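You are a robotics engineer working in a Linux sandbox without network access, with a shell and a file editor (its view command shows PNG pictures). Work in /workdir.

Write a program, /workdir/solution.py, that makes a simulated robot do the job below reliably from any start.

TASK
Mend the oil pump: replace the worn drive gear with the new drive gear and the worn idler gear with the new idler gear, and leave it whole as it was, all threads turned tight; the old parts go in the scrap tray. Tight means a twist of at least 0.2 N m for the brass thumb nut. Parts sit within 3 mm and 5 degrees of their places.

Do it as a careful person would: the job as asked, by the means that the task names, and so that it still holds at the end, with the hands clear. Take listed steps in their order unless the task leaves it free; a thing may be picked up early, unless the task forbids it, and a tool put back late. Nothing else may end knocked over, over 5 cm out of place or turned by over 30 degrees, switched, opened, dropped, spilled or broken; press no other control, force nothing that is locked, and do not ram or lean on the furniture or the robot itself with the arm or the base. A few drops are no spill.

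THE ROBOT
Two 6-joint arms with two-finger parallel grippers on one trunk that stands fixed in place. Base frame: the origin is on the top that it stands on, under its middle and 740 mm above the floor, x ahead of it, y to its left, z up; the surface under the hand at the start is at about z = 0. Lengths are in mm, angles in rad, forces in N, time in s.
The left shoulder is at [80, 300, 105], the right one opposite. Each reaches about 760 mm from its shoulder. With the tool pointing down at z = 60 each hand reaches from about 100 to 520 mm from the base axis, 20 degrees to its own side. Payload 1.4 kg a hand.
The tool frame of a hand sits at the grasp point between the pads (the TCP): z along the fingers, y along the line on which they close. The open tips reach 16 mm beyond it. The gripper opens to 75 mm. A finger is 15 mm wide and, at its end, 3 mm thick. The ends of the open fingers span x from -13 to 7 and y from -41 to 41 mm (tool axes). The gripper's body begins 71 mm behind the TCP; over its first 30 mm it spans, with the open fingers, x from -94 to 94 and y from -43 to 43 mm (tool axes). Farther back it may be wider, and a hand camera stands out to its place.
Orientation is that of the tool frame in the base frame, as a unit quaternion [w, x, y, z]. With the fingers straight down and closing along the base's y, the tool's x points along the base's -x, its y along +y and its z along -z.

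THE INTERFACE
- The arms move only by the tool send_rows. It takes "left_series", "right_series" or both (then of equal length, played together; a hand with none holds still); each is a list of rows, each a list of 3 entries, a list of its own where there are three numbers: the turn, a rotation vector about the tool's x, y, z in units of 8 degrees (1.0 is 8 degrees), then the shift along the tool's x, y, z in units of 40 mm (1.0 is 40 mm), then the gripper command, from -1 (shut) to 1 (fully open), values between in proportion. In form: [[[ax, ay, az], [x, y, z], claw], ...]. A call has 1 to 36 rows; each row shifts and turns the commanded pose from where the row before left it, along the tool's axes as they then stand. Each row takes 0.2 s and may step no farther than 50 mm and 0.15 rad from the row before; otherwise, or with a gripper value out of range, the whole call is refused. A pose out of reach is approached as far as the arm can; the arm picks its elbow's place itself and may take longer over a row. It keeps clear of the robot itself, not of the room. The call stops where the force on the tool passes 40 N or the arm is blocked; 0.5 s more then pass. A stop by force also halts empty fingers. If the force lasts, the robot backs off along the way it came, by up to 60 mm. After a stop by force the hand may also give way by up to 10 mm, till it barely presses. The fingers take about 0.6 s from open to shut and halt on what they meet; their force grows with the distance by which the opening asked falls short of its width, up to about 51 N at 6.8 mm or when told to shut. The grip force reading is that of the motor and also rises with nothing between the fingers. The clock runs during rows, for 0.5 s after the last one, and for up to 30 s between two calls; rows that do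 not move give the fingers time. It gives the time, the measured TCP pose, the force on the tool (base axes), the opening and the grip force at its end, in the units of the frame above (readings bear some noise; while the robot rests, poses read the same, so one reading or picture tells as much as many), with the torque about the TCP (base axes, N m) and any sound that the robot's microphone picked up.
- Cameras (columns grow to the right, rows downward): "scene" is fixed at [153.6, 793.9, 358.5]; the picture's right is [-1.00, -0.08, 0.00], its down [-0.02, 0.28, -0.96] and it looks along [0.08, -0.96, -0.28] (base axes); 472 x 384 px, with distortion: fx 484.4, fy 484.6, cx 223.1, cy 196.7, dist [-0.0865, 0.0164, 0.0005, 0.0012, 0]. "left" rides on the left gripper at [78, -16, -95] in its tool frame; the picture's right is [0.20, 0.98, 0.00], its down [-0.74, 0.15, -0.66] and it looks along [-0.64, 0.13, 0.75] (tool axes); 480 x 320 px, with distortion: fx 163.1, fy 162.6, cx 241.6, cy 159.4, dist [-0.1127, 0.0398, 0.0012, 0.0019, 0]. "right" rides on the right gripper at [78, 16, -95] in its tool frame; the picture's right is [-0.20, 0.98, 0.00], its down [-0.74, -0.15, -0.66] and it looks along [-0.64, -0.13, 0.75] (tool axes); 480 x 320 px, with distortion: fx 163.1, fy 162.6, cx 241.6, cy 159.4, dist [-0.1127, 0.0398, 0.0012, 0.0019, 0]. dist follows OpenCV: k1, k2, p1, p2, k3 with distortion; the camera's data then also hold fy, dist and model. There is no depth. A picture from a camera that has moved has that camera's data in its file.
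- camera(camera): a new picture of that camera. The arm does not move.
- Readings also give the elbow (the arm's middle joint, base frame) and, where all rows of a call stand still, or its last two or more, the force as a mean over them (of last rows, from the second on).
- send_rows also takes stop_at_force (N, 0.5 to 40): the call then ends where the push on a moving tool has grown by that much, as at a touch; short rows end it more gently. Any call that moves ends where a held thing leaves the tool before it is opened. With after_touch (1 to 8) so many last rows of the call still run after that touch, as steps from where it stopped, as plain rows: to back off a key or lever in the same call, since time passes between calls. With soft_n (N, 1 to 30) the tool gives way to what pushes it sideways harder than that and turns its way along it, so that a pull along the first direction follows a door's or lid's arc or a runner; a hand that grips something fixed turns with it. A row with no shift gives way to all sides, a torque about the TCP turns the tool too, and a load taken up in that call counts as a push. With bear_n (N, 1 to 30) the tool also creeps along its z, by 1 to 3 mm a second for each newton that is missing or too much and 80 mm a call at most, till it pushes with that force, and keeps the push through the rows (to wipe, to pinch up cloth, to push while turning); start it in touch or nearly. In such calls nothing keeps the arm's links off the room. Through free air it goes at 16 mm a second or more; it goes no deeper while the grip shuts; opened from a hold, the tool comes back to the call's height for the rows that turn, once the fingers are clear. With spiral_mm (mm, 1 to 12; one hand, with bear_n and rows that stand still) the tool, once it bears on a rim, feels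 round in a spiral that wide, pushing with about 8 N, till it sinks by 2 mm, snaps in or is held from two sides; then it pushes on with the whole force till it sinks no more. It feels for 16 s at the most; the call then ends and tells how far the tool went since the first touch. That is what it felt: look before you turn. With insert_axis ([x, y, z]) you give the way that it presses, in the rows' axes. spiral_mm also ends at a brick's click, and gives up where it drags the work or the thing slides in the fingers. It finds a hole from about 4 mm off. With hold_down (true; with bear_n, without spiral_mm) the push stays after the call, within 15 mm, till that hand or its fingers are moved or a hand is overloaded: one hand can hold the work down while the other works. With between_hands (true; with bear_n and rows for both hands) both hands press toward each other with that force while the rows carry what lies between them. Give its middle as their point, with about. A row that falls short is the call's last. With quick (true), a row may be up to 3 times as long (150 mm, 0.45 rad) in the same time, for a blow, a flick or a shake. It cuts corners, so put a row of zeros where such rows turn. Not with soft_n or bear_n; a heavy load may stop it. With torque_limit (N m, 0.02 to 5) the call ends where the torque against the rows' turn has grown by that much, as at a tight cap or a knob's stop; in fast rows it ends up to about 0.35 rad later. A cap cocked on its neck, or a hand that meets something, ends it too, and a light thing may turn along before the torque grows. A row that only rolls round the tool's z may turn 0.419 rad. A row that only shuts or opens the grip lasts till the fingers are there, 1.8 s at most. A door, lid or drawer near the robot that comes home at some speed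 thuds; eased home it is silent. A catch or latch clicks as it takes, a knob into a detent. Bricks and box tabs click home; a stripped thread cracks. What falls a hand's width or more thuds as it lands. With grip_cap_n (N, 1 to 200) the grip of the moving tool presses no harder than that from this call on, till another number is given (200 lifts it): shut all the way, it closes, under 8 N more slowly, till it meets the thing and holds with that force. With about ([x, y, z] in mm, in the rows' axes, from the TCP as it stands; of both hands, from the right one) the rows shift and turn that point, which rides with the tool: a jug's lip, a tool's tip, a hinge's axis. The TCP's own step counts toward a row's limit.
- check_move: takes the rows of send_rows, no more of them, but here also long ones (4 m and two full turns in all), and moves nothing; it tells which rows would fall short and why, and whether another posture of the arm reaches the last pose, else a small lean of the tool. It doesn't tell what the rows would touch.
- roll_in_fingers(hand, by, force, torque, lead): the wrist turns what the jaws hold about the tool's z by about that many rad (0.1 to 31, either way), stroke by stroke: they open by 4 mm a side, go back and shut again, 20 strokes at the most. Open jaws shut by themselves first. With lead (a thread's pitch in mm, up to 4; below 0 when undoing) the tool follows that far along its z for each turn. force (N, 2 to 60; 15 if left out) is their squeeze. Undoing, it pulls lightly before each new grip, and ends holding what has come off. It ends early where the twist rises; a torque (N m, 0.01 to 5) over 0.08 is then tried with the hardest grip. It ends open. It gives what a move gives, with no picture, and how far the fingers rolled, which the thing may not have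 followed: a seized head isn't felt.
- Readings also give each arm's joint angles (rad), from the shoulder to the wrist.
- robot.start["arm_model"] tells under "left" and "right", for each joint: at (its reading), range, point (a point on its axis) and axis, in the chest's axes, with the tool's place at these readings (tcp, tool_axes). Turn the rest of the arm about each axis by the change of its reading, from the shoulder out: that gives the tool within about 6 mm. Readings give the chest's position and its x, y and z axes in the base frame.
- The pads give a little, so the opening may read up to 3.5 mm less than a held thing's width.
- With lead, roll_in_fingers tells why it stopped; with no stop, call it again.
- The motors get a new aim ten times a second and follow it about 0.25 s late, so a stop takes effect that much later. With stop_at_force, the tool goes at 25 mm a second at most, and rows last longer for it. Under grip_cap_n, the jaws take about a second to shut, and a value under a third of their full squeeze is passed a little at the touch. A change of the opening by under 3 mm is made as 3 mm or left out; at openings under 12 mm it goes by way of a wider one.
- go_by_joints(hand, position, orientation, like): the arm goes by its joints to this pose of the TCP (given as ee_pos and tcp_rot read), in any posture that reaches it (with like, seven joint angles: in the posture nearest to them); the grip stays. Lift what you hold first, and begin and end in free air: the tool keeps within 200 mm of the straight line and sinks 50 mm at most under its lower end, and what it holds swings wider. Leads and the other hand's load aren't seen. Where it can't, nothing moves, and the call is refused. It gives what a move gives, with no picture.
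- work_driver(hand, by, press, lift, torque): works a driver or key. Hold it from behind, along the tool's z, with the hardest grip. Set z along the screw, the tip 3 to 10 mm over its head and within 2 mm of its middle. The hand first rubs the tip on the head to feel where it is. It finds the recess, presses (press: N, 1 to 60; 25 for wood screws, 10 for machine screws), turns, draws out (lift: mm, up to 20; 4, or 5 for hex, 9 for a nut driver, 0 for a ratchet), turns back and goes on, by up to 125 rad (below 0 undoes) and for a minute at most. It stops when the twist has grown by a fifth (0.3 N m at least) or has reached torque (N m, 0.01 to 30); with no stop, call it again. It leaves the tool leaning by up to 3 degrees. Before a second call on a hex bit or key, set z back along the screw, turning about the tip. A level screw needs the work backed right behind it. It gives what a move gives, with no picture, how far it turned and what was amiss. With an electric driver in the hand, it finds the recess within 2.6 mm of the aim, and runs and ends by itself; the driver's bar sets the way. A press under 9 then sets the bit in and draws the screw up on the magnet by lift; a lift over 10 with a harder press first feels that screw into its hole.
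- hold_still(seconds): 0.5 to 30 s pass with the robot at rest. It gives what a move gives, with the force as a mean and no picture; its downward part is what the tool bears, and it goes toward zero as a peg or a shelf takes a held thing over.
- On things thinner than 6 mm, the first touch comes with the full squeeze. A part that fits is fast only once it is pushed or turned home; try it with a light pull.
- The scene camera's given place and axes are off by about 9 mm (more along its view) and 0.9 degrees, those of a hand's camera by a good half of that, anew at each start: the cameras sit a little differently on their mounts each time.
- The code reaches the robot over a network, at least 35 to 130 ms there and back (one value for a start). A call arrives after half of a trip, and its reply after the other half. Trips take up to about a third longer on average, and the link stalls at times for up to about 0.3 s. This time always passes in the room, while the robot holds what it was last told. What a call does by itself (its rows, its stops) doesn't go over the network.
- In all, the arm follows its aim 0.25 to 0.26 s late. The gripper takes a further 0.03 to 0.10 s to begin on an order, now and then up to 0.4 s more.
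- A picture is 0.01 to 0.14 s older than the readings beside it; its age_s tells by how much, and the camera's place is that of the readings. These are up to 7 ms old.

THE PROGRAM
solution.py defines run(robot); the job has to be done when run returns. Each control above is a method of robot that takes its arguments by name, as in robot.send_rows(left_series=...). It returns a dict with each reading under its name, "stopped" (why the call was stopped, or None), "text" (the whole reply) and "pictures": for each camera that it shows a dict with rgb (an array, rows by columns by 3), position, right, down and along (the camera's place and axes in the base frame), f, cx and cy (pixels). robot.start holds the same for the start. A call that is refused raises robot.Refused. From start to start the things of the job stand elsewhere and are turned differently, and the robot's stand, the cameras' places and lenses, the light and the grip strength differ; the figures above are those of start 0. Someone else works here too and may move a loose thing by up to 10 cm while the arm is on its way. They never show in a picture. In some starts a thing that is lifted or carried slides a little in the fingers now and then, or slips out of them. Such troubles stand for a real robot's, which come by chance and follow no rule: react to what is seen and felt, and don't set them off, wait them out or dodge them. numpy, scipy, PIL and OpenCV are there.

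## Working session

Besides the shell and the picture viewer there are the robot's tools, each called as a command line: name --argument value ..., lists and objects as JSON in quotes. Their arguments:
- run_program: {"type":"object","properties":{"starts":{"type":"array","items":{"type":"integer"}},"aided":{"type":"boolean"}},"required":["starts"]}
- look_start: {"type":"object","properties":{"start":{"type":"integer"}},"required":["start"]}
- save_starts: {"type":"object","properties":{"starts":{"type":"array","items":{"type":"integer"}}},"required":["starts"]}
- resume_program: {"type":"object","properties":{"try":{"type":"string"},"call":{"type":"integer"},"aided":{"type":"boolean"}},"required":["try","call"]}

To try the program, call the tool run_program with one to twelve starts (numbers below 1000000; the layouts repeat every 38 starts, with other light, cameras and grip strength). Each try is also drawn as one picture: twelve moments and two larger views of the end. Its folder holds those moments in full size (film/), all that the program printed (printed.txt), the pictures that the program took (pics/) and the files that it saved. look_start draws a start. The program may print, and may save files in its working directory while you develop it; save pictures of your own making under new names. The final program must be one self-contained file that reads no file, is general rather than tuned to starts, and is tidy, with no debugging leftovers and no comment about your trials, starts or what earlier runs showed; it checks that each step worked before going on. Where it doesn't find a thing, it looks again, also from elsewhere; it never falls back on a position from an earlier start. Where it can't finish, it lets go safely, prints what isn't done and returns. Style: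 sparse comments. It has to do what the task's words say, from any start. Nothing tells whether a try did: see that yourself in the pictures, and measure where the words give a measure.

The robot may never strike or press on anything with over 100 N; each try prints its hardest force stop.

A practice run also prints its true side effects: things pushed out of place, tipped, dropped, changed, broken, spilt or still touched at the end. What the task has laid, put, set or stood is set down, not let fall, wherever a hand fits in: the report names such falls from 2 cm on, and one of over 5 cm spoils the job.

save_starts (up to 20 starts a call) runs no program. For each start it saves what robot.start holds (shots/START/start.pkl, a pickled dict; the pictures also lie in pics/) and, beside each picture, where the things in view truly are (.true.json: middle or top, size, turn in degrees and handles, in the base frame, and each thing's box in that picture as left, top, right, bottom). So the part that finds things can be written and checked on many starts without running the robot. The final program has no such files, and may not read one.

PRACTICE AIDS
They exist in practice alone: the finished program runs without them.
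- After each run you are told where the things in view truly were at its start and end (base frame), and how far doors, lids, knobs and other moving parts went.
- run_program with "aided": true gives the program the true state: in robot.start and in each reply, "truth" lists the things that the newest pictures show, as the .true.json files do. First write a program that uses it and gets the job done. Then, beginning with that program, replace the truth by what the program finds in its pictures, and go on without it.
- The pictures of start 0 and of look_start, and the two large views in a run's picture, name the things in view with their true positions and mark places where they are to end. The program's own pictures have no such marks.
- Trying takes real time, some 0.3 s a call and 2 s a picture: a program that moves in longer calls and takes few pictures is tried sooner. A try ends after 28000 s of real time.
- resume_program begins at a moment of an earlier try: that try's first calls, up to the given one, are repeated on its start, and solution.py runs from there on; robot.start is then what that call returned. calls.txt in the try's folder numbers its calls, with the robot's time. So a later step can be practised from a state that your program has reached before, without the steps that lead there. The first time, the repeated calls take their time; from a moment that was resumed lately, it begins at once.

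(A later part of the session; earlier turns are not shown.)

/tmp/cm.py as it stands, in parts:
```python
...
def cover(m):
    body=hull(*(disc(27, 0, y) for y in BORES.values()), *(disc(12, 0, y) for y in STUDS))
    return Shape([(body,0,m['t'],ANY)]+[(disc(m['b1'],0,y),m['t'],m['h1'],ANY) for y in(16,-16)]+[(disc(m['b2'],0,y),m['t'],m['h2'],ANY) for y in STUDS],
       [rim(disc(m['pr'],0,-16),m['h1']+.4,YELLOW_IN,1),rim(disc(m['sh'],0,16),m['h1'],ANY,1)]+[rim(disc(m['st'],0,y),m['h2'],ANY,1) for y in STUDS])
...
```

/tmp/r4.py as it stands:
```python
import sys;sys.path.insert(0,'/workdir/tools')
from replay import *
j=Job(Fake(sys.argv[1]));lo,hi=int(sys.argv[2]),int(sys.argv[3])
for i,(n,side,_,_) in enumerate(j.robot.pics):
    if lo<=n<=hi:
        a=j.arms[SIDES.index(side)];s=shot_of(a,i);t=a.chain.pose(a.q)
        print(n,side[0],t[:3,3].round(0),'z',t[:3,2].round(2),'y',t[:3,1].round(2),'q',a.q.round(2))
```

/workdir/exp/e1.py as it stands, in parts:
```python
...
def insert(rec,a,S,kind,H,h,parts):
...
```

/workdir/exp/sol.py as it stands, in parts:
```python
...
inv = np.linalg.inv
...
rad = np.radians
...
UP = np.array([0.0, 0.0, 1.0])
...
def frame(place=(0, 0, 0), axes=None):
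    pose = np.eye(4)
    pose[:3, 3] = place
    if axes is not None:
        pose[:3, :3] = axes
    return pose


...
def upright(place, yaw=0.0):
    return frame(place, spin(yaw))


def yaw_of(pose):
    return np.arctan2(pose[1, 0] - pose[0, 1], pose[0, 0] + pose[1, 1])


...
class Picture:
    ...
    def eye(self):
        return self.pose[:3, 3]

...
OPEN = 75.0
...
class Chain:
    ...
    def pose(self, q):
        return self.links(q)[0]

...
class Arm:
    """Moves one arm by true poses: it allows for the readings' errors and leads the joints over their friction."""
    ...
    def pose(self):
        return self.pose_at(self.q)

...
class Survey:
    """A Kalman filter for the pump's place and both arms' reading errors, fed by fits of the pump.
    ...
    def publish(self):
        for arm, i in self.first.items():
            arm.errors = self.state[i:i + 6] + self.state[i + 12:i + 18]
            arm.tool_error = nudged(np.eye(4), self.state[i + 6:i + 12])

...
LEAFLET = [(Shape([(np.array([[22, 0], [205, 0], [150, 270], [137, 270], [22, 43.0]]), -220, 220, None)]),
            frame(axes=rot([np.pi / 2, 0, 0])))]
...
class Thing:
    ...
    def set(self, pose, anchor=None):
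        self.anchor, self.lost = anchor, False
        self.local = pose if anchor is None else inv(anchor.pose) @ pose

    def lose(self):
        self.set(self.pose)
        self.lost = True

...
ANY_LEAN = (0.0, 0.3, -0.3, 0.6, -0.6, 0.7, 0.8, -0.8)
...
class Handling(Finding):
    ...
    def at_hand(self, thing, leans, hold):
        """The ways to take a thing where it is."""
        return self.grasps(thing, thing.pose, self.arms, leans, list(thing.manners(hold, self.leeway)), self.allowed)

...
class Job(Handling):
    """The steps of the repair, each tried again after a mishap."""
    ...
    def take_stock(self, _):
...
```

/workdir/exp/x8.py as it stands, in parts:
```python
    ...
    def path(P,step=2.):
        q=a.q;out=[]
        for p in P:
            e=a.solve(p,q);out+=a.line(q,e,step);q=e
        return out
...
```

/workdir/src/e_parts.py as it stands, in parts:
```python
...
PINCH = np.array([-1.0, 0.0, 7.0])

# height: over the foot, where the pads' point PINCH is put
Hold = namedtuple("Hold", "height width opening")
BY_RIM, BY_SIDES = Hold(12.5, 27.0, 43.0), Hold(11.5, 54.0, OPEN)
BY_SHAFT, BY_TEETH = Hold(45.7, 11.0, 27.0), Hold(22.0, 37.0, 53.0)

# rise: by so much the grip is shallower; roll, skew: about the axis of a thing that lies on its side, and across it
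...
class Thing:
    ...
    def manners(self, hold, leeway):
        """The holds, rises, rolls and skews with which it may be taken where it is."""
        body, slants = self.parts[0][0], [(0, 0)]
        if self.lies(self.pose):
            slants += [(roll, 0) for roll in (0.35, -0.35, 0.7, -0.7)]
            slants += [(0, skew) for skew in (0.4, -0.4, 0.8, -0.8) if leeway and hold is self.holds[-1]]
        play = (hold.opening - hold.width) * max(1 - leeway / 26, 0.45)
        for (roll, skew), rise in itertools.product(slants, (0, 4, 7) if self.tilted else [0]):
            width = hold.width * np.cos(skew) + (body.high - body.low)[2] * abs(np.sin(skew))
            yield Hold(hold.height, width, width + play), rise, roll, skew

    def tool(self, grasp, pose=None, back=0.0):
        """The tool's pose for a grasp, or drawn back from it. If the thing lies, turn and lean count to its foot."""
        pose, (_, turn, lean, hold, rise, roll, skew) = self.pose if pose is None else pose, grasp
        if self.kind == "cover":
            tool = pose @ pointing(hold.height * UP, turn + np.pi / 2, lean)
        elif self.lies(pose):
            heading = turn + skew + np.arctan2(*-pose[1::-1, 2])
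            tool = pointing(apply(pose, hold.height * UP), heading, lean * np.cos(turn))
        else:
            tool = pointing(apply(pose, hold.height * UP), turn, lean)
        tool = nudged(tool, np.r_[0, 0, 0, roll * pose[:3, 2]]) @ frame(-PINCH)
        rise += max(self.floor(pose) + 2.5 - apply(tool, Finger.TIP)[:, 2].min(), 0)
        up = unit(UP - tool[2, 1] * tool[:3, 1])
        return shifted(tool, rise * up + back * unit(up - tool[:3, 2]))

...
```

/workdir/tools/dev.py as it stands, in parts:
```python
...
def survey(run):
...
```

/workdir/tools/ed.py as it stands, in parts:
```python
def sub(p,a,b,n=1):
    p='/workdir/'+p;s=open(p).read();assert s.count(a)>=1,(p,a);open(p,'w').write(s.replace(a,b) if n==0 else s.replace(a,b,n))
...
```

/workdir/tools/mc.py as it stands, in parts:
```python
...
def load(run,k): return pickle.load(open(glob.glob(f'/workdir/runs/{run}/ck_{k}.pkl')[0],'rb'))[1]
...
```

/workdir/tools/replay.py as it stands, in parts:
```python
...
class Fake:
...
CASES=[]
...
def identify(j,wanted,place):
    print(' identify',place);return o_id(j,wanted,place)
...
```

View /workdir/view/c.png

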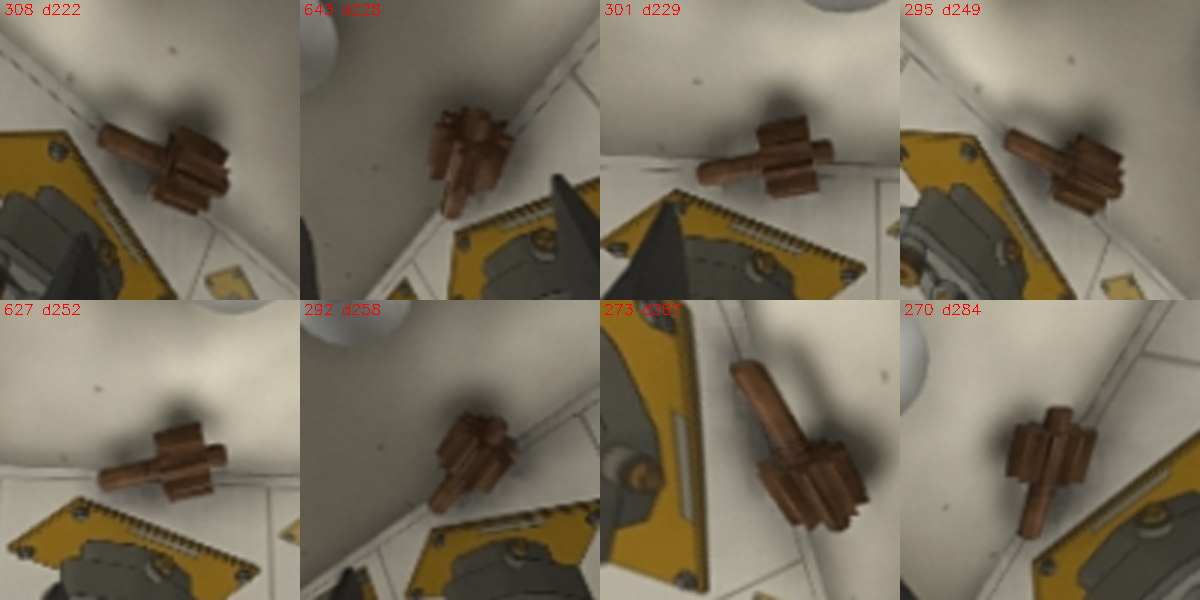

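View /workdir/view/d.png

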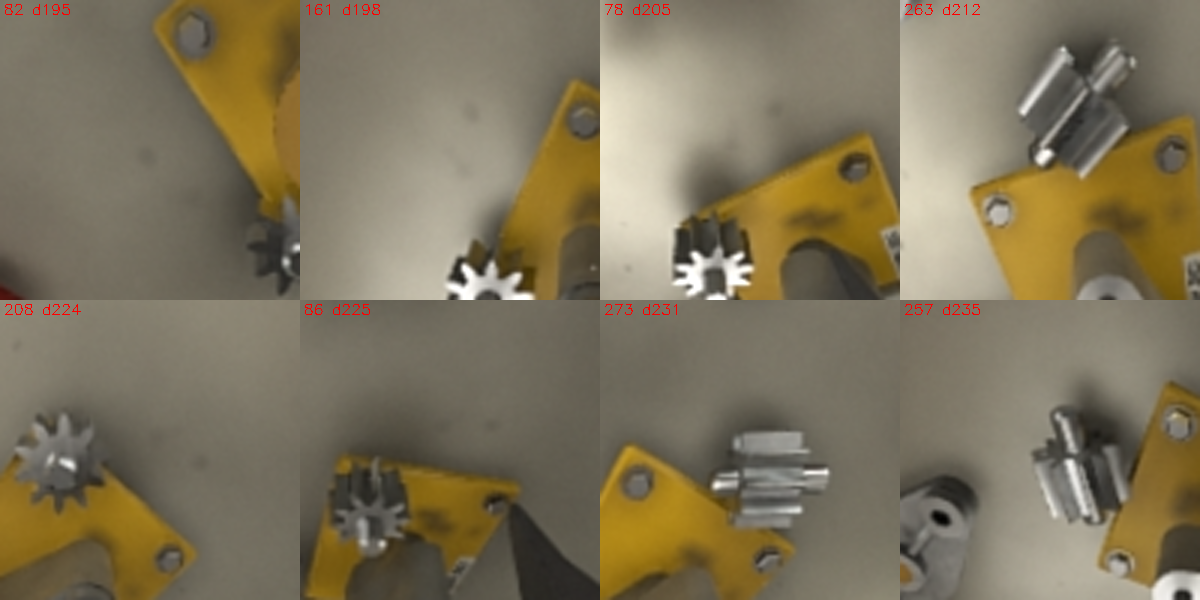

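```bash
cd /workdir && python3 /tmp/r4.py 064_start1072 235 300 | cut -c1-120; grep -n "" runs/064_start1072/calls.txt | sed -n '245,268p' | cut -c1-200; sed -n 1,400p src/d_arm.py
```

```text
237 r [ 371. -293.   58.] z [-0.02  0.01 -1.  ] y [ 0.43  0.9  -0.  ] q [-0.04  0.35  1.69  1.13  1.57  0.41]
240 r [271. -87. 133.] z [-0.01 -0.   -1.  ] y [-0.92  0.4   0.01] q [ 0.84  0.27  1.49  1.39  1.57 -0.32]
243 r [269. -89. 111.] z [-0.01 -0.01 -1.  ] y [-0.92  0.4   0.01] q [ 0.84  0.27  1.58  1.31  1.57 -0.32]
245 r [270. -87.  88.] z [-0.01 -0.01 -1.  ] y [-0.91  0.4   0.01] q [ 0.84  0.28  1.65  1.22  1.57 -0.32]
248 r [271. -86. 128.] z [-0.02 -0.01 -1.  ] y [-0.91  0.4   0.01] q [ 0.84  0.28  1.5   1.38  1.57 -0.32]
257 r [ 240. -142.  152.] z [ 0.18  0.17 -0.97] y [-0.64  0.77  0.01] q [ 0.71 -0.18  1.87  1.21  1.56  0.02]
260 r [ 227. -107.  150.] z [ 0.23 -0.03 -0.97] y [ 0.11  0.99 -0.01] q [ 0.85 -0.08  1.78  1.31  1.77  0.94]
263 r [ 282. -168.  152.] z [ 0.02  0.25 -0.97] y [-0.99  0.11  0.01] q [ 0.54 -0.08  1.78  1.3   1.37 -0.9 ]
267 r [ 238. -132.  152.] z [ 0.24  0.07 -0.97] y [-0.25  0.97  0.01] q [ 0.75 -0.16  1.85  1.23  1.69  0.48]
270 r [ 328. -174.  152.] z [-0.07  0.07 -1.  ] y [ 0.81  0.58 -0.01] q [0.25 0.17 1.55 1.46 1.48 1.2 ]
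273 r [ 316. -161.  150.] z [-0.17  0.18 -0.97] y [-0.78 -0.63  0.02] q [ 0.5   0.11  1.59  1.51  1.33 -1.76]
276 r [ 396. -117.  110.] z [ 0.21  0.12 -0.97] y [-0.46  0.89  0.01] q [0.49 0.36 1.44 1.09 1.56 0.02]
280 r [403. -62. 111.] z [ 0.18 -0.17 -0.97] y [ 0.66  0.75 -0.  ] q [0.6  0.57 1.12 1.39 1.81 1.32]
283 r [ 427. -143.  110.] z [ 0.06  0.24 -0.97] y [-0.96  0.29  0.01] q [ 0.41  0.47  1.29  1.23  1.37 -0.85]
289 r [ 413. -114.  151.] z [ 0.22  0.12 -0.97] y [-0.45  0.89  0.01] q [0.48 0.45 1.16 1.29 1.56 0.02]
292 r [407. -75. 149.] z [ 0.23 -0.08 -0.97] y [ 0.33  0.94 -0.  ] q [0.57 0.56 1.   1.44 1.76 0.89]
295 r [ 440. -139.  149.] z [ 0.05  0.23 -0.97] y [-0.95  0.3   0.02] q [ 0.4   0.57  0.97  1.46  1.37 -0.85]
298 r [ 303. -170.  177.] z [ 0.17  0.09 -0.98] y [-0.45  0.89  0.01] q [0.49 0.02 1.59 1.34 1.57 0.02]
245:245 495.9 s send_rows
246:246 496.7 s send_rows
247:247 496.7 s camera
248:248 499.9 s send_rows
249:249 500.7 s send_rows
250:250 500.8 s camera
251:251 505.4 s send_rows
252:252 506.1 s send_rows
253:253 506.2 s camera
254:254 509.4 s send_rows
255:255 510.2 s send_rows
256:256 510.2 s camera
257:257 514.0 s send_rows
258:258 514.8 s send_rows
259:259 514.8 s camera
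260:260 518.9 s send_rows
261:261 519.6 s send_rows
262:262 519.7 s camera
263:263 525.2 s send_rows
264:264 525.9 s send_rows
265:265 526.0 s camera
266:266 548.8 s send_rows
267:267 550.1 s send_rows
268:268 554.5 s send_rows


# ---------------------------------------------------------------- arms

SIDES = ("left", "right")
JOINTS = [0, 1, 3, 4, 5, 6]
DOWN = np.diag([-1.0, 1.0, -1.0])
OPEN = 75.0


def pointing(place, heading, lean=0.0):
    """A tool pose with the fingers down, the camera looking toward heading, the fingers leaning that way."""
    return frame(place, spin(heading) @ rot([0, -lean, 0]) @ DOWN)


class Chain:
    """An arm's joints."""

    def __init__(self, model, chest):
        self.rest, self.limits = np.array(model["at"])[JOINTS], np.array(model["range"])[JOINTS].T
        self.points, self.axes = np.array(model["point"])[JOINTS] + chest, unit(np.array(model["axis"])[JOINTS])
        u, _, v = np.linalg.svd(np.array(model["tool_axes"]).T)
        self.tool = frame(np.add(model["tcp"], chest), u @ v)
        self.foot = self.points[0] * [1, 1, 0]

    def links(self, q):
        """The tool's pose, and a point on and the direction of each joint's axis."""
        turned, moved, points, axes = np.eye(3), np.zeros(3), np.empty((6, 3)), np.empty((6, 3))
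        for i, angle in enumerate(q - self.rest):
            points[i], axes[i] = turned @ self.points[i] + moved, turned @ self.axes[i]
            turned = turned @ rot(self.axes[i] * angle)
            moved = points[i] - turned @ self.points[i]
        return frame(moved, turned) @ self.tool, points, axes

    def pose(self, q):
        return self.links(q)[0]

    def jacobian(self, q):
        pose, points, axes = self.links(q)
        return pose, np.vstack([np.cross(axes, pose[:3, 3] - points).T, axes.T])

    def seed(self, goal):
        wrist = apply(goal, apply(inv(self.tool), self.points[5])) - self.foot
        tool = self.points[5] - self.foot
        q = np.array([self.rest[0], 0.3, 1.4, 1.3, np.pi / 2, 0.0])
        q[0] += self.axes[0, 2] * wrap(np.arctan2(wrist[1], wrist[0]) - np.arctan2(tool[1], tool[0]))
        pose, _, axes = self.links(q)
        q[5] = axes[5, 2] * wrap(np.arctan2(*goal[1::-1, 1]) - np.arctan2(*pose[1::-1, 1]))
        return q

    def solve(self, goal, q=None, spare=0.005):
        """Joint angles for a pose. At the joints' limits the place is kept and the tool leans."""
        low, high = self.limits[0] + spare, self.limits[1] - spare
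        q = (self.seed(goal) if q is None else q).clip(low, high)
        weights = np.array([1, 1, 1, 20, 20, 20.0])
        for _ in range(40):
            pose, jacobian = self.jacobian(q)
            error, jacobian, free = gap(pose, goal) * weights, jacobian * weights[:, None], np.ones(6, bool)
            for _ in range(3):
                part = jacobian * free
                step = np.linalg.solve(part.T @ part + 0.5 * np.eye(6), part.T @ error)
                stuck = ((q <= low) & (step < 0)) | ((q >= high) & (step > 0))
                if not stuck.any():
                    break
                free &= ~stuck
            size = np.abs(step).max()
            q = (q + step * min(1, 0.3 / max(size, 1e-9))).clip(low, high)
            if size < 1e-4:
                break
        return q


class Shot(Picture):
    """A hand camera's picture. Its pose follows what is known of the arm."""

    def taken(self, arm):
        self.arm, self.q, self.width = arm, arm.q, arm.width
        return self.refresh()

    def refresh(self):
        self.tool = self.arm.pose_at(self.q)
        self.pose = self.tool @ self.arm.mount
        self.hand = [(Finger, self.tool @ at) for at in Finger.poses(self.width)]
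        return self


class Arm:
    """Moves one arm by true poses: it allows for the readings' errors and leads the joints over their friction."""

    DRAG = np.array([9, 4, 19, 27, 23, 21]) * 1e-3
    DRAG_BY_REACH = np.array([0, 7e-5, 0, 0, 0, 0])
    STIFFNESS = 85e3

    def __init__(self, robot, side):
        self.robot, self.side = robot, side
        self.chain = Chain(robot.start["arm_model"][side], np.array(robot.start["chest position"]))
        self.errors = np.zeros(6)
        self.tool_error = np.eye(4)
        self.trim, self.load = np.zeros((2, 6)), 0.0
        self.opening = OPEN
        self.q = self.chain.rest
        self.note(robot.start)
        self.aim = self.origin = self.chain.pose(self.q)
        self.goal = self.q
        self.given_mount = inv(self.aim) @ Picture(robot.start["pictures"][side]).pose
        self.mount = self.given_mount

    def note(self, reply):
        self.reply = reply
        w, x, y, z = reply[self.side + "_tcp_rot"]
        read = frame(reply[self.side + "_ee_pos"], Rotation.from_quat([x, y, z, w]).as_matrix())
        angles = np.array(reply[self.side + "_joint angles"])[JOINTS]
        self.q = (self.chain.solve(read, angles, -0.1) + angles) / 2
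        self.width, self.twist = reply[self.side + "_width"], reply[self.side + "_torque"][2]
        return reply

    def pose_at(self, q):
        return self.chain.pose(q + self.errors) @ self.tool_error

    @property
    def pose(self):
        return self.pose_at(self.q)

    def solve(self, goal, q=None, spare=0.03):
        """Joint readings for a true pose."""
        q = self.chain.solve(goal @ inv(self.tool_error), None if q is None else q + self.errors, -0.1)
        for _ in range(2):
            read = self.chain.pose(q - self.errors)
            read[:3, 3] += goal[:3, 3] - self.pose_at(q - self.errors)[:3, 3]
            q = self.chain.solve(read, q - self.errors, spare) + self.errors
        return q - self.errors

    def reach(self, points):
        return norm((points - self.chain.foot)[..., :2], axis=-1)

    def bearing(self, point):
        return np.arctan2(*(point - self.chain.foot)[1::-1])

    def sweep(self, start, end, step):
        """Joint readings along a straight line of the joints."""
        distance = norm(gap(self.chain.pose(start), self.chain.pose(end))[:3])
        count = int(max(1.1 * distance / step, np.abs(end - start).max() / min(0.13, step / 120))) + 1
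        return list(np.linspace(start, end, count + 1)[1:])

    def line(self, start, end, step):
        """Joint readings along a straight line of the tool."""
        a, b = self.chain.pose(start)[:3, 3], self.chain.pose(end)[:3, 3]
        count = max(1, int(np.ceil(max(norm(b - a) / step, np.abs(end - start).max() / min(0.13, step / 80)))))
        path = []
        for share in np.arange(1, count) / count:
            q = start + share * (end - start)
            path.append(self.chain.solve(frame(a + share * (b - a), self.chain.pose(q)[:3, :3]), q, 0.02))
        return path + [end]

    def row(self, aim, step):
        shift, turn = step.reshape(2, 3) @ aim[:3, :3]
        return [(turn / rad(8)).round(6).tolist(), (shift / 40).round(6).tolist(), 2 * self.opening / OPEN - 1]

    def allows(self, poses):
        """Whether the robot's own check lets the tool come through true poses to the last of them."""
        path = [*np.linspace(self.q, self.solve(poses[0]), 12)[1:], *map(self.solve, poses[1:])]
        aims = [self.aim, *map(self.chain.pose, path[:-1]), self.aim_for(path[-1], np.sign(path[-1] - path[-2]))]
        rows = [self.row(a, gap(a, b)) for a, b in zip(aims, aims[1:])]
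        return f" {len(rows)} (" not in self.robot.check_move(**{self.side + "_series": rows})["text"]

    def send(self, steps, spare=2, **options):
        """Plays aims (poses) and openings (numbers); spare of them may be out of reach. False if it was stopped."""
        rows, marks, longest = [], [], 3 if options.get("quick") else 1
        for index, aim in enumerate(steps):
            if np.isscalar(aim):
                self.opening, aim = aim, self.aim
            step = gap(self.aim, aim)
            count = int(max(norm(step[:3]) / 49, norm(step[3:]) / 0.147) / longest) + 1
            for _ in range(count):
                rows.append(self.row(self.aim, step / count))
                marks.append((steps[index + 1:], self.opening))
                self.aim = nudged(self.aim, step / count)
        for first in range(0, len(rows), 36):
            reply = self.note(self.robot.send_rows(**{self.side + "_series": rows[first:first + 36]}, **options))
            short = re.search(r"out of reach\D*(\d+)", reply["text"])
            if reply["stopped"] or short:
                self.aim = self.chain.pose(self.q)
                self.relax()
                self.reply = reply
                if reply["stopped"] or not spare:
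                    return False
                rest, self.opening = marks[first + int(short[1]) - 1]
                return bool(rest) and self.send(rest, spare - 1, **options)
        return True

    def aim_for(self, q, way=np.zeros(6)):
        """The aim that brings joints moving that way to rest at q."""
        lever = self.chain.jacobian(q)[1][2]
        lead = way * (self.DRAG + self.DRAG_BY_REACH * np.abs(lever)) + lever * self.load / self.STIFFNESS
        lead += np.select([way < 0, way > 0], self.trim, self.trim.mean(0))
        return self.chain.pose((q + lead).clip(self.chain.limits[0] + 0.004, self.chain.limits[1] - 0.004))

    def follow(self, path, learn=False, ease=True, **options):
        """Plays joint readings and openings, then eases the aim to where no joint creeps."""
        begin, at, way, steps = self.q, self.q, np.zeros(6), []
        for q in path:
            if np.isscalar(q):
                steps.append(q)
                continue
            moving = np.abs(q - at) > 0.0012
            way, at, self.goal = np.where(moving, np.sign(q - at), way), np.where(moving, q, at), q
            steps.append(self.aim_for(at, way))
        if ease:
            steps += [steps[-1], self.aim_for(self.goal)]
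        done = self.send(steps, **options)
        if done and learn:
            far = np.abs(self.q - begin) > 0.02
            self.trim += 0.15 * (self.goal - self.q).clip(-0.006, 0.006) * np.array([way < 0, way > 0]) * far
        return done

    def through(self, poses, step, start=None):
        """Joint readings along straight lines through true poses."""
        path = [self.q if start is None else start]
        for pose in poses:
            near = norm(gap(self.pose_at(path[-1]), pose)[3:]) < 0.8
            path += self.line(path[-1], self.solve(pose, path[-1] if near else None), step)
        return path[1:]

    def move(self, goal, step=40.0, **options):
        return self.follow(self.through([goal], step), learn=True, **options)

    def press(self, poses, step=2.0, **options):
        """Moves through poses that may lie beyond what the tool touches."""
        return self.follow(self.through(poses, step), ease=False, **options)

    def settle(self, goal, within, point=(0, 0, 0), rise=6.0):
        """Comes down to a pose until a point of the tool is close. Returns the shift that the goal needed."""
        shift = np.zeros(3)
        for attempt in range(5):
            if attempt:
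                shift -= 0.7 * miss.clip(-4, 4)
                self.move(shifted(goal, shift + rise * UP), 8)
            self.move(shifted(goal, shift), 5)
            miss = apply(self.pose, point) - apply(goal, point)
            if norm(miss * [1, 1, 0.5]) < within:
                break
        return shift

    def relax(self):
        """Sets the aim anew to where the arm is."""
        for aim in (self.aim_for(self.q), self.chain.pose(self.q)):
            x, y, z, w = Rotation.from_matrix(aim[:3, :3]).as_quat()
            try:
                self.note(self.robot.go_by_joints(hand=self.side, position=aim[:3, 3].tolist(),
                                                  orientation=[w, x, y, z],
                                                  like=list(self.reply[self.side + "_joint angles"])))
            except self.robot.Refused:
                continue
            self.aim = aim
            return

    def grip(self, opening, **options):
        return self.send([opening], **options)

    def look(self):
        shot = Shot(self.robot.camera(camera=self.side)["pictures"][self.side])
        self.q = self.chain.solve(shot.pose @ inv(self.given_mount), self.q, -0.1)
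        return shot.taken(self)

    def links(self, q, count=6):
        """Balls (centre, radius) round the arm from its foot up to a joint."""
        joints = self.chain.links(q + self.errors)[1][:count]
        return np.vstack([beads(a, b, 45, 45) for a, b in zip([self.chain.foot, *joints], joints)])

    def find_mount(self, openings=(OPEN, 45.0, 20.0)):
        """Finds where the camera truly sits from the fingers in its picture."""
        pictures = []
        for opening in openings:
            self.grip(opening)
            pictures.append((self.look(), self.width))
            pictures[-1][0].pose = self.given_mount
        steps = np.arange(-18, 18.1, 1.5)
        shifts, score = np.array(list(itertools.product(steps, repeat=3))), 0
        for picture, width in pictures:
            edges = Finger.outline(width, picture.eye)[::4]
            normals, pixels = edges.in_picture(picture)[1], picture.project(edges.points + shifts[:, None])
            light = np.ascontiguousarray(picture.maps[..., 0])
            rise = picture.read(pixels + 2 * normals, light) - picture.read(pixels - 2 * normals, light)
            score += rise.clip(-0.2, 0.4).mean(1)
        views = [(p, lambda pose, p=p, w=w: Finger.outline(w, apply(inv(pose), p.eye))) for p, w in pictures]
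        fit = fit_edges(frame(shifts[score.argmax()]), views, spread_of(6, 0.5))
        self.mount = inv(fit.pose) @ self.given_mount
        return fit.support


class Survey:
    """A Kalman filter for the pump's place and both arms' reading errors, fed by fits of the pump.

    Each arm has lasting joint errors, a tool error, and joint errors that hold only near one posture.
    """

    LOCAL = np.array([2.5, 2, 2, 2.5, 2.5, 2.5]) * 1e-3

    def __init__(self, arms, pump, doubt=25.0):
        self.arms = arms
        self.first = {arm: 3 + 18 * i for i, arm in enumerate(arms)}
        self.postures = {arm: arm.q for arm in arms}
        self.state = np.r_[pump[:2, 3], yaw_of(pump), np.zeros(36)]
        one = np.r_[np.full(6, 0.025), 1.0, 1.0, 1.5, 0.005, 0.01, 0.005, self.LOCAL]
        self.spread = np.diag(np.r_[doubt, doubt, doubt / 200, one, one] ** 2)

    @property
    def pose(self):
        return upright([*self.state[:2], 0], self.state[2])

    def publish(self):
        for arm, i in self.first.items():
            arm.errors = self.state[i:i + 6] + self.state[i + 12:i + 18]
            arm.tool_error = nudged(np.eye(4), self.state[i + 6:i + 12])

    def age(self, arm, q):
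        keep = np.exp(-0.02 - norm(q - self.postures[arm]) / 0.7)
        self.postures[arm] = q
        local = np.arange(12, 18) + self.first[arm]
        self.state[local] *= keep
        self.spread[local] *= keep
        self.spread[:, local] *= keep
        self.spread[local, local] += (1 - keep ** 2) * self.LOCAL ** 2
        self.publish()

    def slopes(self, shot):
        """How the pump's apparent pose changes with the state."""
        pose, jacobian = shot.arm.chain.jacobian(shot.q + shot.arm.errors)
        carry = -np.eye(6)
        carry[:3, 3:] = cross_matrix(self.pose[:3, 3] - pose[:3, 3])
        slopes, i = np.zeros((6, len(self.state))), self.first[shot.arm]
        slopes[:, i:i + 18] = carry @ np.c_[jacobian, np.kron(np.eye(2), pose[:3, :3]), jacobian]
        slopes[[0, 1, 5], [0, 1, 2]] = 1
        return slopes

    def sight(self, shot, parts, others=(), least=0.5):
        """Fits the pump in a shot and learns from it. Returns the share of its edges that were found."""
        self.age(shot.arm, shot.q)
        slopes = self.slopes(shot.refresh())
        expected = slopes @ self.spread @ slopes.T
        doubt, view = np.sqrt(expected.diagonal()[:3].max()), view_of(shot, parts, others)
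        guess, reaches = self.pose, (5, 4, 3, 2, 1.5, 1.5)
        if doubt > 2.5:
            guess, reaches = slide(guess, view, min(3 * doubt, 45)), (8, 7, 6) + reaches
        fit = fit_edges(guess, [view], 4 * expected + spread_of(2, 0.5), reaches)
        if fit.count < 80:
            return 0.0
        if fit.support > least:
            gain = self.spread @ slopes.T @ inv(expected + inv(fit.information + inv(spread_of(50, 20))))
            self.state += gain @ gap(self.pose, fit.pose)
            self.spread -= gain @ slopes @ self.spread
            self.spread = (self.spread + self.spread.T) / 2
            self.publish()
            shot.refresh()
        return fit.support
```

```bash
cd /workdir && cat tools/build.py tools/dev.py tools/ed.py; ls tools; grep -n "class Finger" -A75 src/c_shapes.py
```

```text
import glob,sys
src=''.join(open(f).read() for f in sorted(glob.glob('/workdir/src/*.py')))
open('/workdir/exp/sol.py','w').write(src)
if len(sys.argv)>1:
    if sys.argv[1]=='final': open('/workdir/solution.py','w').write(src)
    else: open('/workdir/solution.py','w').write(f"import sys\nsys.path.insert(0,'/workdir/exp')\n"+open(f'/workdir/exp/{sys.argv[1]}.py').read())
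import sys;sys.path.insert(0,'/workdir/tools')
import vt,pickle,glob,json
from vt import sheet,load,zoom,qR,ortho,circ
for f in sorted(glob.glob('/workdir/src/*.py')): exec(compile(open(f).read(),f,'exec'))
np.set_printoptions(precision=2,suppress=True,linewidth=190)
DEG=np.array([1,1,1,57.296,57.296,57.296])
sys.path.insert(0,'/workdir/exp')
def data(run): return pickle.load(open(glob.glob(f'/workdir/runs/{run}*/data.pkl')[0] if 'start' not in run else glob.glob(f'/workdir/runs/{run}/data.pkl')[0],'rb'))
def pic_of(s):
    p=Picture(dict(s['raw'],rgb=s['rgb']),s['pose'].copy());p.rgb=s['rgb'];p.hand=[(Finger if getattr(a,'__name__','')=='Finger' else a,b) for a,b in s['hand']];return p
def crop(s,centre,r=60,k=3,pts=()):
    p=pic_of(s);c=p.project(centre)
    c=np.clip(c,[r,r],p.size-r)
    return zoom(dict(rgb=p.rgb),(c[0]-r,c[1]-r,c[0]+r,c[1]+r),k,[(p.project(P),col) for P,col in pts])
class _R:
    def __init__(s,st): s.start=st
def survey(run):
    import sol
    d=data(run);old,T=pickle.load(open(glob.glob(f'/workdir/runs/{run}/arms.pkl')[0],'rb'))
    arms={}
    for s,o in old.items():
        a=Arm.__new__(Arm);a.__dict__.update(o.__dict__);c=Chain.__new__(Chain);c.__dict__.update(o.chain.__dict__);a.chain=c;arms[s]=a
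    shots=[]
    for s in d['shots']:
        a=arms[s['side']];a.q,a.width=s['q'],s['width']
        p=Shot(dict(s['raw'],rgb=s['rgb']),s['pose']).taken(a);o=arms['left' if s['side']=='right' else 'right']
        p.robot=np.vstack([a.links(a.q),o.links(o.solve(pointing([250 if o.side=='right' else 200,o.chain.foot[1],160],0,-.1)))]);shots.append(p)
    return arms,shots,{k[0]:v for k,v in T.items()}
RUNS=sorted(p.split('/')[-1] for p in glob.glob('/workdir/runs/02[89]_*'))
def ready(run):
    arms,shots,T=survey(run)
    for p in shots: p.free=p.uncovered(np.vstack([p.robot,carried(p.tool,hand_balls(p.width))]))
    S=survey_pump(list(arms.values()),shots)
    return arms,shots,T,S
def top(a,lo,hi,marks=(),k=2):
    im=np.nan_to_num((a-lo)/(hi-lo)).clip(0,1)*255
    im=np.dstack([im]*3) if im.ndim==2 else im
    im=cv2.resize(im.astype(np.uint8),None,fx=k,fy=k,interpolation=cv2.INTER_NEAREST)
    for (x,y),col in marks: cv2.circle(im,(int(((y-BENCH[0,0,1])/CELL+.5)*k),int(((x-BENCH[0,0,0])/CELL+.5)*k)),7*k,col,1)
    return np.ascontiguousarray(im[::-1,::-1])
def overlay(s,parts,pose,others=(),r=36,k=5,both=True):
    p=pic_of(s);e=view_of(p,parts,others)[1](pose).moved(pose);px,n=e.in_picture(p);a=agreement(p,px,n)
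    c=p.project(apply(pose,np.vstack([q.cloud for q,_ in parts]).mean(0)));c=np.clip(c,[r,r],p.size-r).astype(int);box=(c[0]-r,c[1]-r,c[0]+r,c[1]+r)
    d=dict(rgb=(255*(p.rgb/255.)**.7).astype(np.uint8))
    o=zoom(d,box,k,[(px[a>.3],(0,255,0)),(px[a<=.3],(255,0,0))])
    return np.hstack([zoom(d,box,k),o]) if both else o
def context(s,*skip):
    o=list(POLE)+(placed(PUMP,s['pump']) if s['pump'] is not None else [])
    for n,k,pose,lost,anc in s['things']:
        if not lost and n not in skip: o+=placed(KINDS[k].parts,pose)
    return o
def sub(p,a,b,n=1):
    p='/workdir/'+p;s=open(p).read();assert s.count(a)>=1,(p,a);open(p,'w').write(s.replace(a,b) if n==0 else s.replace(a,b,n))
def between(p,a,b,new):
    p='/workdir/'+p;s=open(p).read();i=s.index(a);j=s.index(b,i) if b else len(s);open(p,'w').write(s[:i]+new+s[j:])
build.py
carry.py
cases.py
dev.py
ed.py
gearcases.py
layouts.py
lg.py
mc.py
mcm.py
mcx.py
near.py
nuts.py
pics.py
pulls.py
rec.py
rec2.py
refine.py
replay.py
sheet.py
slips.py
stock.py
t1.py
t2.py
table.py
track.py
verify.py
vt.py
119:class Finger:
120-    """The finger on the +y side of the tool, its pad at y = 0."""
121-
122-    Z = np.array([14.7, 6.7, -1.3, -7.3, -16.3, -31.3, -43.3, -62.0, -75.0])
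123-    OUTER = np.array([2.68, 4.18, 5.64, 6.48, 9.12, 15.54, 20.5, 27.0, 27.0])
124-    INNER = np.array([0.0, 0.17, 0.26, 0.69, 1.27, 2.21, 3.07, 4.0, 4.0])
125-    BACK = np.array([-4.0, -12.3, -19.3, -24.8, -33.2, -46.9, -58.5, -100.0, -100.0])
126-    FRONT = 6.2
127-    TIP = np.r_[np.c_[BACK, 0 * Z, Z][:4], [[FRONT, 0, Z[0]]]]
128-    low, high = np.array([-100.0, -0.5, -75.0]), np.array([8.0, 29.0, 16.0])
129-
130-    @classmethod
131-    def holds(cls, points):
132-        x, y, z = np.moveaxis(points, -1, 0)
133-        outer, inner, back = (np.interp(-z, -cls.Z, side) for side in (cls.OUTER, cls.INNER, cls.BACK))
134-        return (x < cls.FRONT + 1.5) & (x > back - 1.5) & (y > inner - 0.5) & (y < outer + 1.5)
135-
136-    @classmethod
137-    def poses(cls, width):
138-        return [frame([0, side * width / 2, 0], np.diag([1.0, side, 1.0])) for side in (1, -1)]
139-
140-    @classmethod
141-    def outline(cls, width, eye):
142-        """The edges of both fingers against the bench, in the tool's frame."""
143-        z, parts = cls.Z[:7], []
144-        for side, pose in zip((1, -1), cls.poses(width)):
145-            lines = [Edges.line(np.c_[cls.FRONT + 0 * z, cls.OUTER[:7], z], [0, 1, 0], DARK_IN, 1.5),
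146-                     Edges.line([[cls.FRONT, 0.5, z[0]], [cls.FRONT, 2.2, z[0]]], UP, DARK_IN, 0.8)]
147-            if width / 2 - side * eye[1] > 12:
148-                lines.append(Edges.line(np.c_[cls.BACK[:7], cls.INNER[:7], z], [0, -1, 0], DARK_IN, 1.5))
149-            parts.append(Edges.join(lines).moved(pose))
150-        return Edges.join(parts)
151-
152-
153-@lru_cache
154-def hand_balls(width):
155-    """Balls (centre, radius) that fill the hand, in the tool's frame."""
156-    parts = [beads([x, -24, -91], [x, 24, -91], 22, 22) for x in (-75, -55, -35, -15)]
157-    parts += [beads([-44, 0, -110], [-44, 0, -170], 35, 35), beads([-84, 0, -166], [-44, 0, -240], 45, 45),
158-              beads([0, 0, -140], [60, 0, -135], 14, 14), beads([90, -22, -110], [90, 22, -110], 20, 20)]
159-    for z in (14, 11, 8, 4.5, 1, -3, -7, -12, -18, -25, -33, -43, -55, -66):
160-        outer, inner, back = (np.interp(-z, -Finger.Z, side) for side in (Finger.OUTER, Finger.INNER, Finger.BACK))
161-        r = (outer - inner) / 2
162-        row = beads([Finger.FRONT - r, inner + r, z], [max(back, -94) + r, inner + r, z], 1.5 * r, 1.5 * r)
163-        parts += [carried(at, np.c_[row[:, :3], np.full(len(row), r)]) for at in Finger.poses(width)]
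164-    return np.vstack(parts)
165-
166-
167-def visible(picture, edges, others):
168-    """Which of these edges show, with others (shape, pose) and the picture's own hand about."""
169-    shown = picture.shows(picture.project(edges.points))
170-    for shape, pose in list(others) + picture.hand:
171-        index = np.flatnonzero(shown)
172-        shown[index] = ~hidden(edges.points[index], picture.eye, shape, pose)
173-    return shown
174-
175-
176-def view_of(picture, parts, others=()):
177-    """A view for fit_edges of parts (shape, pose in the fitted frame) among others (shape, pose)."""
178-
179-    def edges(pose):
180-        placed = [(shape, pose @ inner) for shape, inner in parts]
181-        local = Edges.join([shape.edges(apply(inv(at), picture.eye)).moved(inner)
182-                            for (shape, at), (_, inner) in zip(placed, parts)])
183-        local = local[visible(picture, local.moved(pose), placed + list(others))]
184-        pixels = picture.project(apply(pose, local.points)).round() @ [1, 1000]
185-        return local[np.sort(np.unique(pixels, return_index=True)[1])]
186-
187-    return picture, edges
188-
```

```bash
cd /workdir && cat exp/y.py exp/y_state.py; echo ----; cat tools/mc.py; echo ----; cat tools/mcx.py; echo ----; head -c 1500 tools/mcm.py; ls exp | head -80
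```

```text
from dbg import *
@guarded
def run(rec): go(rec)
from dbg import *
def rebuild(rec,start):
    S=pickle.load(open(f'/workdir/exp/state_{start}.pkl','rb'));rec.start=pickle.load(open(f'/workdir/shots/{start}/start.pkl','rb'))
    j=Job(rec);STATE['job']=j;r=rec.hold_still(seconds=.5)
    for a,m in zip(j.arms,S['mounts']): a.note(r);a.mount=m;a.goal=a.q;a.opening=a.width;a.relax()
    j.survey=Survey(j.arms,np.eye(4));j.survey.state,j.survey.spread=S['state'],S['spread'];j.survey.publish()
    j.fixtures+=[(LEAFLET[0][0],p) for p in S['leaf']];j.plain,j.busy=S['plain'],S['busy'];j.tray.set(S['tray'])
    for g in j.new: g.set(j.survey.pose@g.seat,j.survey)
    for g,x in zip(j.worn,(-30,30)): g.set(j.tray.pose@frame([x,0,4]),j.tray)
    j.active=max(j.arms,key=lambda a:norm(a.q-j.home(a)));return j
wrap_m(Handling,'allowed',lambda r,t,j,thing,g:r and t>.1 and log('  allowed',r,g.arm.side,round(g.turn,1),g.lean,g.rise,g.roll,g.skew))
@guarded
def run(rec):
    t=rec.robot.start['time_s']
    if t>1050:
        j=rebuild(rec,1037);first=10
        for x in (j.cover,j.nuts[0]): x.set(j.survey.pose@x.seat,j.survey)
        j.nuts[1].set(upright([94,-186,0]));j.nuts[1].lose()
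    else:
        j=rebuild(rec,1041);first=7
        rec.camera(camera='scene');T=rec.raw_truth;log([(t['name'],t.get('centre')) for t in T])
        nuts=[t for t in T if 'nut' in t['name']];c=next(t for t in T if 'cover' in t['name'])
        for n,t in zip(j.nuts,nuts): n.set(upright([*t['centre'][:2],0]))
        j.cover.set(upright([*c['centre'][:2],0],np.radians(c['yaw']+90)))
        j.new[1].set(upright([93,98,30]));j.new[1].lose()
    STATE['k']=first-1;steps=j.steps()[first:];j.steps=lambda:steps
    Job.__getstate__=lambda s:{k:v for k,v in s.__dict__.items() if k!='steps'}
    j.work()
----
"""mc.py RUN step kind n seed: how often the planner finds a first move for a randomly dropped thing."""
import sys;sys.path.insert(0,'/workdir/exp')
import sol,harness,pickle,glob,time
from sol import *
np.set_printoptions(precision=1,suppress=True,linewidth=190)
class Stop(Exception): pass
Shape.hollows=[];Workplace.leeway=0.0
def load(run,k): return pickle.load(open(glob.glob(f'/workdir/runs/{run}/ck_{k}.pkl')[0],'rb'))[1]
def fresh(j):
    for t in j.things:
        vars(t).update(KINDS[t.kind]._asdict());t.failed=[];t.dots=np.c_[t.cloud,0*t.cloud[:,0]]
    return j
def sample(j,t,rng):
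    lev=j.levels()
    while True:
        p=j.survey.pose[:3,3]+np.r_[rng.normal(0,110,2),0];cell=tuple(((p-BENCH[0,0])[:2]/CELL).round().astype(int))
        if p[0]<30 or norm(p[:2]-j.survey.pose[:2,3])>260: continue
        tilt=rng.choice({'nut':[0,90,180],'drive':[90,90,120],'idler':[90,90,38],'cover':[0]}[t.kind])
        pose=t.resting(np.r_[p[:2],lev[cell]],spin(rng.uniform(0,6.28))@rot([0,rad(tilt),0]))
        pts=np.c_[apply(pose,t.cloud),np.zeros(len(t.cloud))]
        if lev[cell]<20 and clearance(pts,j.shapes(t))>-.5 and min(a.reach(p) for a in j.arms)>90 and clearance(pts,[(s,at@frame(-20*np.array([1,0,0]))) for s,at in j.fixtures[1:]])>0: return pose,tilt
def plan(j,t,step):
    "Plays the planning with perfect moves; returns the moves."
    moves=[]
    def take(s,thing,g):
        moves.append(f'{g.arm.side[0]}{g.hold.width:.0f}/{g.lean}/{g.roll}/{g.rise}');thing.origin=thing.pose;thing.hold=g.hold
        thing.anchor,thing.local=g.arm,inv(thing.tool(g))@thing.pose
        if sys._getframe(1).f_code.co_name=='fetch': raise Stop
        return g.arm
    def put(s,arm,pose,anchor=None):
        thing=s.held_by(arm)
        if pose is None: raise Trouble('no place')
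        tilt=np.degrees(tilt_of(pose));moves.append(f'->{tilt:.0f}')
        if tilt<30: pose=upright(pose[:3,3]*[1,1,0],yaw_of(pose))
        thing.set(pose)
    Handling.take,Handling.put=take,put
    try: step(t)
    except Stop: return True,moves
    except Trouble as e: return False,moves+[str(e)]
if __name__=='__main__':
    run,k,n=sys.argv[1],int(sys.argv[2]),int(sys.argv[3]);rng=np.random.default_rng(int(sys.argv[4]) if len(sys.argv)>4 else 0)
    ok=0;t0=time.time()
    for i in range(n):
        j=fresh(load(run,k));_,step,t=j.steps()[k]
        pose,tilt=sample(j,t,rng);t.set(pose);p=t.place
        r,moves=plan(j,t,step);ok+=r
        if not r or '-v' in sys.argv: print(run[9:],t.name,p,tilt,round(np.degrees(np.arctan2(*pose[1::-1,2]))),r,*moves)
    print(run,t.name,ok,'of',n,f'{(time.time()-t0)/n:.0f}s each')
----
"""mcx.py seed n: how often no way across is found between random poses that the planner allows."""
from mc import *
rng=np.random.default_rng(int(sys.argv[1]));runs=[f.split('/')[-2] for f in sorted(glob.glob('/workdir/runs/04[3-6]_*/ck_8.pkl'))]
def follow(a,path,**k): a.q=path[-1];a.reply=dict(a.reply,stopped=None);return True
Arm.follow=follow
def rand(j,arm):
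    while True:
        p=np.r_[j.survey.pose[:2,3]+rng.normal(0,170,2),rng.uniform(15,60)];t=pointing(p,rng.uniform(0,6.28),rng.choice(ANY_LEAN))
        if p[0]>20 and j.cost(arm,[t,shifted(t,20*UP)],43,j.shapes())<9: return arm.solve(shifted(t,45*UP))
bad=n=0;rooms=[]
for i in range(int(sys.argv[2])):
    run=rng.choice(runs);j=fresh(load(run,8));arm=j.arms[rng.integers(2)];arm.width=43;j.active=arm
    a,b,h=rand(j,arm),rand(j,arm),j.home(arm)
    for name,s,e in (('out',h,a),('home',a,h),('between',a,b)):
        arm.q=s;n+=1
        try: j.cross(arm,e)
        except Trouble: bad+=1;print(run,name,arm.side,arm.pose_at(s)[:3,3],s,'->',arm.pose_at(e)[:3,3],e)
print(bad,'of',n)
----
"""mcm.py seed n: how often the planner copes with a thing moved by up to 100 mm (and perhaps tipped)."""
from mc import *
rng=np.random.default_rng(int(sys.argv[1]));runs=[f.split('/')[-2] for f in sorted(glob.glob('/workdir/runs/04[2-6]_*/ck_9.pkl'))]
def moved(j,t):
    lev=j.levels();old=t.place
    for _ in range(300):
        a=rng.uniform(0,6.28);p=old*[1,1,0]+rng.uniform(60,100)*np.array([np.cos(a),np.sin(a),0]);cell=tuple(((p-BENCH[0,0])[:2]/CELL).round().astype(int))
        tilt=rng.choice({'nut':[0,0,90],'drive':[0,90],'idler':[0,90,38],'cover':[0]}[t.kind])
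        pose=t.resting(np.r_[p[:2],0],spin(rng.uniform(0,6.28))@rot([0,rad(tilt),0]))
        pts=carried(pose,t.dots)
        if clearance(pts,j.shapes(t))>3 and not (footprint(placed(t.parts,pose))&j.known([])).any() and clearance(pts,[(s,at@frame([-20,0,0])) for s,at in j.fixtures[1:]])>0: return pose,tilt
    return None,None
tally={}
for i in range(int(sys.argv[2])):
    run=rng.choice(runs);k=int(rng.choice([int(x) for x in sys.argv[3].split(',')]));j=fresh(load(run,k));_,step,t=j.steps()[k]
    if t.lost or t.anchor is not None: continue
    pose,tilt=moved(j,t)
    if pose is None: continue
    log=[]
    for again in range(4):
        t.set(pose);r,moves=plan(j,t,step);log+=moves
        if r: break
    tally.setdefault(t.kind,[]).append(again+(not r))
    if again: print([round(clearance(carried(pose,t.dots),s)) for s in (j.tray.shapes,placed(PUMP,j.survey.pose),j.fixtures[:1],j.fixtures[1:],sum([x.s__pycache__
dbg.py
e1.py
final_047.py
final_053.py
final_062.py
harness.py
kin.py
lib0.py
lib1.py
near.pkl
nut_1037.pkl
nuts.pkl
nuts_j.pkl
sol.py
state_1020.pkl
state_1022.pkl
state_1037.pkl
state_1041.pkl
x1.py
x10.py
x11.py
x12.py
x13.py
x14.py
x15.py
x16.py
x17.py
x2.py
x3.py
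x4.py
x5.py
x6.py
x7.py
x8.py
x9.py
y.py
y_drop.py
y_guard.py
y_plain.py
y_state.py
```

```bash
cd /workdir && rm -rf src_062 && cp -r src src_062 && cat > /tmp/s1072.py <<'E'
import sys;sys.path.insert(0,'/workdir/tools')
from replay import *
j=Job(Fake('064_start1072'));j.robot.hi=75
j.take_stock(None)
print(j.survey.pose[:3,3],[ (t.name,t.place) for t in j.things if not t.lost])
leaf=[p@inv(LEAFLET[0][1]) for s,p in j.fixtures[1:]];print([(p[:3,3],np.degrees(yaw_of(p))) for p in leaf])
for n,p in zip(j.nuts,([155,-81],[155,-2])): n.set(upright([*p,0]))
j.cover.set(upright([373,-294,0],rad(156+90)))
g=j.worn[0];g.set(upright([450,-110,0]));g.lose()
j.robot.lo,j.robot.hi=270,312
j.identify([g],np.array([455,-115,0.]));t,poses,shots,others,r=CASES[-1];print(r[2])
pickle.dump(dict(mounts=[a.mount for a in j.arms],state=j.survey.state,spread=j.survey.spread,leaf=[p for s,p in j.fixtures[1:]],plain=j.plain,busy=j.busy,tray=j.tray.pose,new=[x.pose for x in j.new],gear=r[2]),open('/workdir/exp/state_1072.pkl','wb'))
E
time python3 /tmp/s1072.py 2>&1 | tail -20
```

```text
 identify [328. 140.   0.]
   judge new drive gear [65, 69, 73] off [3, 4, 2] spare 0.28 like [0.5  0.51 0.47] [319. 147.  25.] tilt 1 [ 0.86 -0.11  0.04 -0.07]
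   judge new idler gear [65, 69, 73] off [3, 4, 2] spare 0.11 like [0.47 0.39 0.39] [319. 147.  25.] tilt 1 [ 0.86 -0.11  0.04 -0.07]
 identify [ 300. -200.    0.]
   judge new idler gear [48, 42, 50] off [124, 157, 196] spare 0.33 like [0.48 0.6  0.53] [ 306. -190.   28.] tilt 2 [0.08 0.09 0.39 0.14]
[ 270.88 -101.34    0.  ] [('scrap tray', array([ 230.37, -405.11,    1.12])), ('thumb nut', array([271.11, -39.34,  97.2 ])), ('thumb nut', array([ 270.66, -163.34,   97.2 ])), ('cover', array([ 270.88, -101.34,   79.  ])), ('worn drive gear', array([270.94, -85.34,  57.  ])), ('worn idler gear', array([ 270.83, -117.34,   57.  ])), ('new drive gear', array([319.43, 146.53,  25.42])), ('new idler gear', array([ 306.19, -190.03,   27.79]))]
[(array([ 460., -140.,    0.]), np.float64(12.0))]
 identify [ 455. -115.    0.]
   judge worn drive gear [276, 292, 283] off [30, 51, 29] spare -0.28 like [ 0.07  0.04 -0.03] [452. -92.  23.] tilt 2 [-0.57 -0.35 -0.14 -0.12]
   judge worn drive gear [276, 292, 283] off [30, 51, 29] spare 0.24 like [0.71 0.35 0.53] [457. -87.  17.] tilt 90 [ 0.76 -0.41  0.07 -0.32]
[[  0.41   0.77   0.5  445.98]
 [  0.23   0.44  -0.87 -68.26]
 [ -0.88   0.47   0.    17.12]
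 [  0.     0.     0.     1.  ]]
real	0m28.492s
user	0m30.245s
sys	0m0.501s
```

```bash
cd /workdir && python3 - <<'E'
import sys;sys.path.insert(0,'/workdir/tools')
from ed import *
sub('src/e_parts.py','''# height: over the foot, where the pads' point PINCH is put
Hold = namedtuple("Hold", "height width opening")
BY_RIM, BY_SIDES = Hold(12.5, 27.0, 43.0), Hold(11.5, 54.0, OPEN)
BY_SHAFT, BY_TEETH = Hold(45.7, 11.0, 27.0), Hold(22.0, 37.0, 53.0)
''','''# height: over the foot, where the pads' point PINCH is put; short: by so much the fingers stop short of it
Hold = namedtuple("Hold", "height width opening short", defaults=[0.0])
BY_RIM, BY_SIDES = Hold(12.5, 27.0, 43.0), Hold(11.5, 54.0, OPEN)
BY_SHAFT, BY_TEETH, BY_FACES = Hold(45.7, 11.0, 27.0), Hold(22.0, 37.0, 53.0), Hold(22.0, 23.7, 40.0, 15.5)
''')
sub('src/e_parts.py','''            yield Hold(hold.height, width, width + play), rise, roll, skew
''','''            yield Hold(hold.height, width, width + play), rise, roll, skew
        if hold is BY_TEETH and abs(self.pose[2, 2]) < 0.3:
            yield BY_FACES, 0, 0, np.pi / 2
''')
sub('src/e_parts.py',"@ frame(-PINCH)\n","@ frame(-PINCH - hold.short * UP)\n")
E
cat > /tmp/p1072.py <<'E'
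import sys;sys.path.insert(0,'/workdir/tools')
from replay import *
import time
def rebuild(start):
    S=pickle.load(open(f'/workdir/exp/state_{start}.pkl','rb'));j=Job(Fake(f'064_start{start}'))
    for a,m in zip(j.arms,S['mounts']): a.mount=m
    j.survey=Survey(j.arms,np.eye(4));j.survey.state,j.survey.spread=S['state'],S['spread'];j.survey.publish()
    j.fixtures+=[(LEAFLET[0][0],p) for p in S['leaf']];j.plain,j.busy=S['plain'],S['busy'];j.tray.set(S['tray'])
    for g,p in zip(j.new,S['new']): g.set(p)
    for n,p in zip(j.nuts,([155,-81],[155,-2])): n.set(upright([*p,0]))
    j.cover.set(upright([373,-294,0],rad(156+90)));j.worn[1].set(j.survey.pose@j.worn[1].seat,j.survey)
    j.worn[0].set(S['gear']);return j
Arm.allows=lambda a,p:True
if __name__=='__main__':
    j=rebuild(1072);g=j.worn[0]
    for lee in (0,24):
        j.leeway=lee;t=time.time()
        for c,w in j.at_hand(g,ANY_LEAN,BY_TEETH): print(lee,round(c,1),w.arm.side,round(w.turn,1),*w[2:])
        print(time.time()-t)
E
python3 /tmp/p1072.py
```

```text
0 9.5 right 3.1 -0.6 Hold(height=22.0, width=23.7, opening=40.0, short=15.5) 0 0 1.5707963267948966
3.9123458862304688
24 9.5 right 3.1 -0.6 Hold(height=22.0, width=23.7, opening=40.0, short=15.5) 0 0 1.5707963267948966
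6.376760959625244
```

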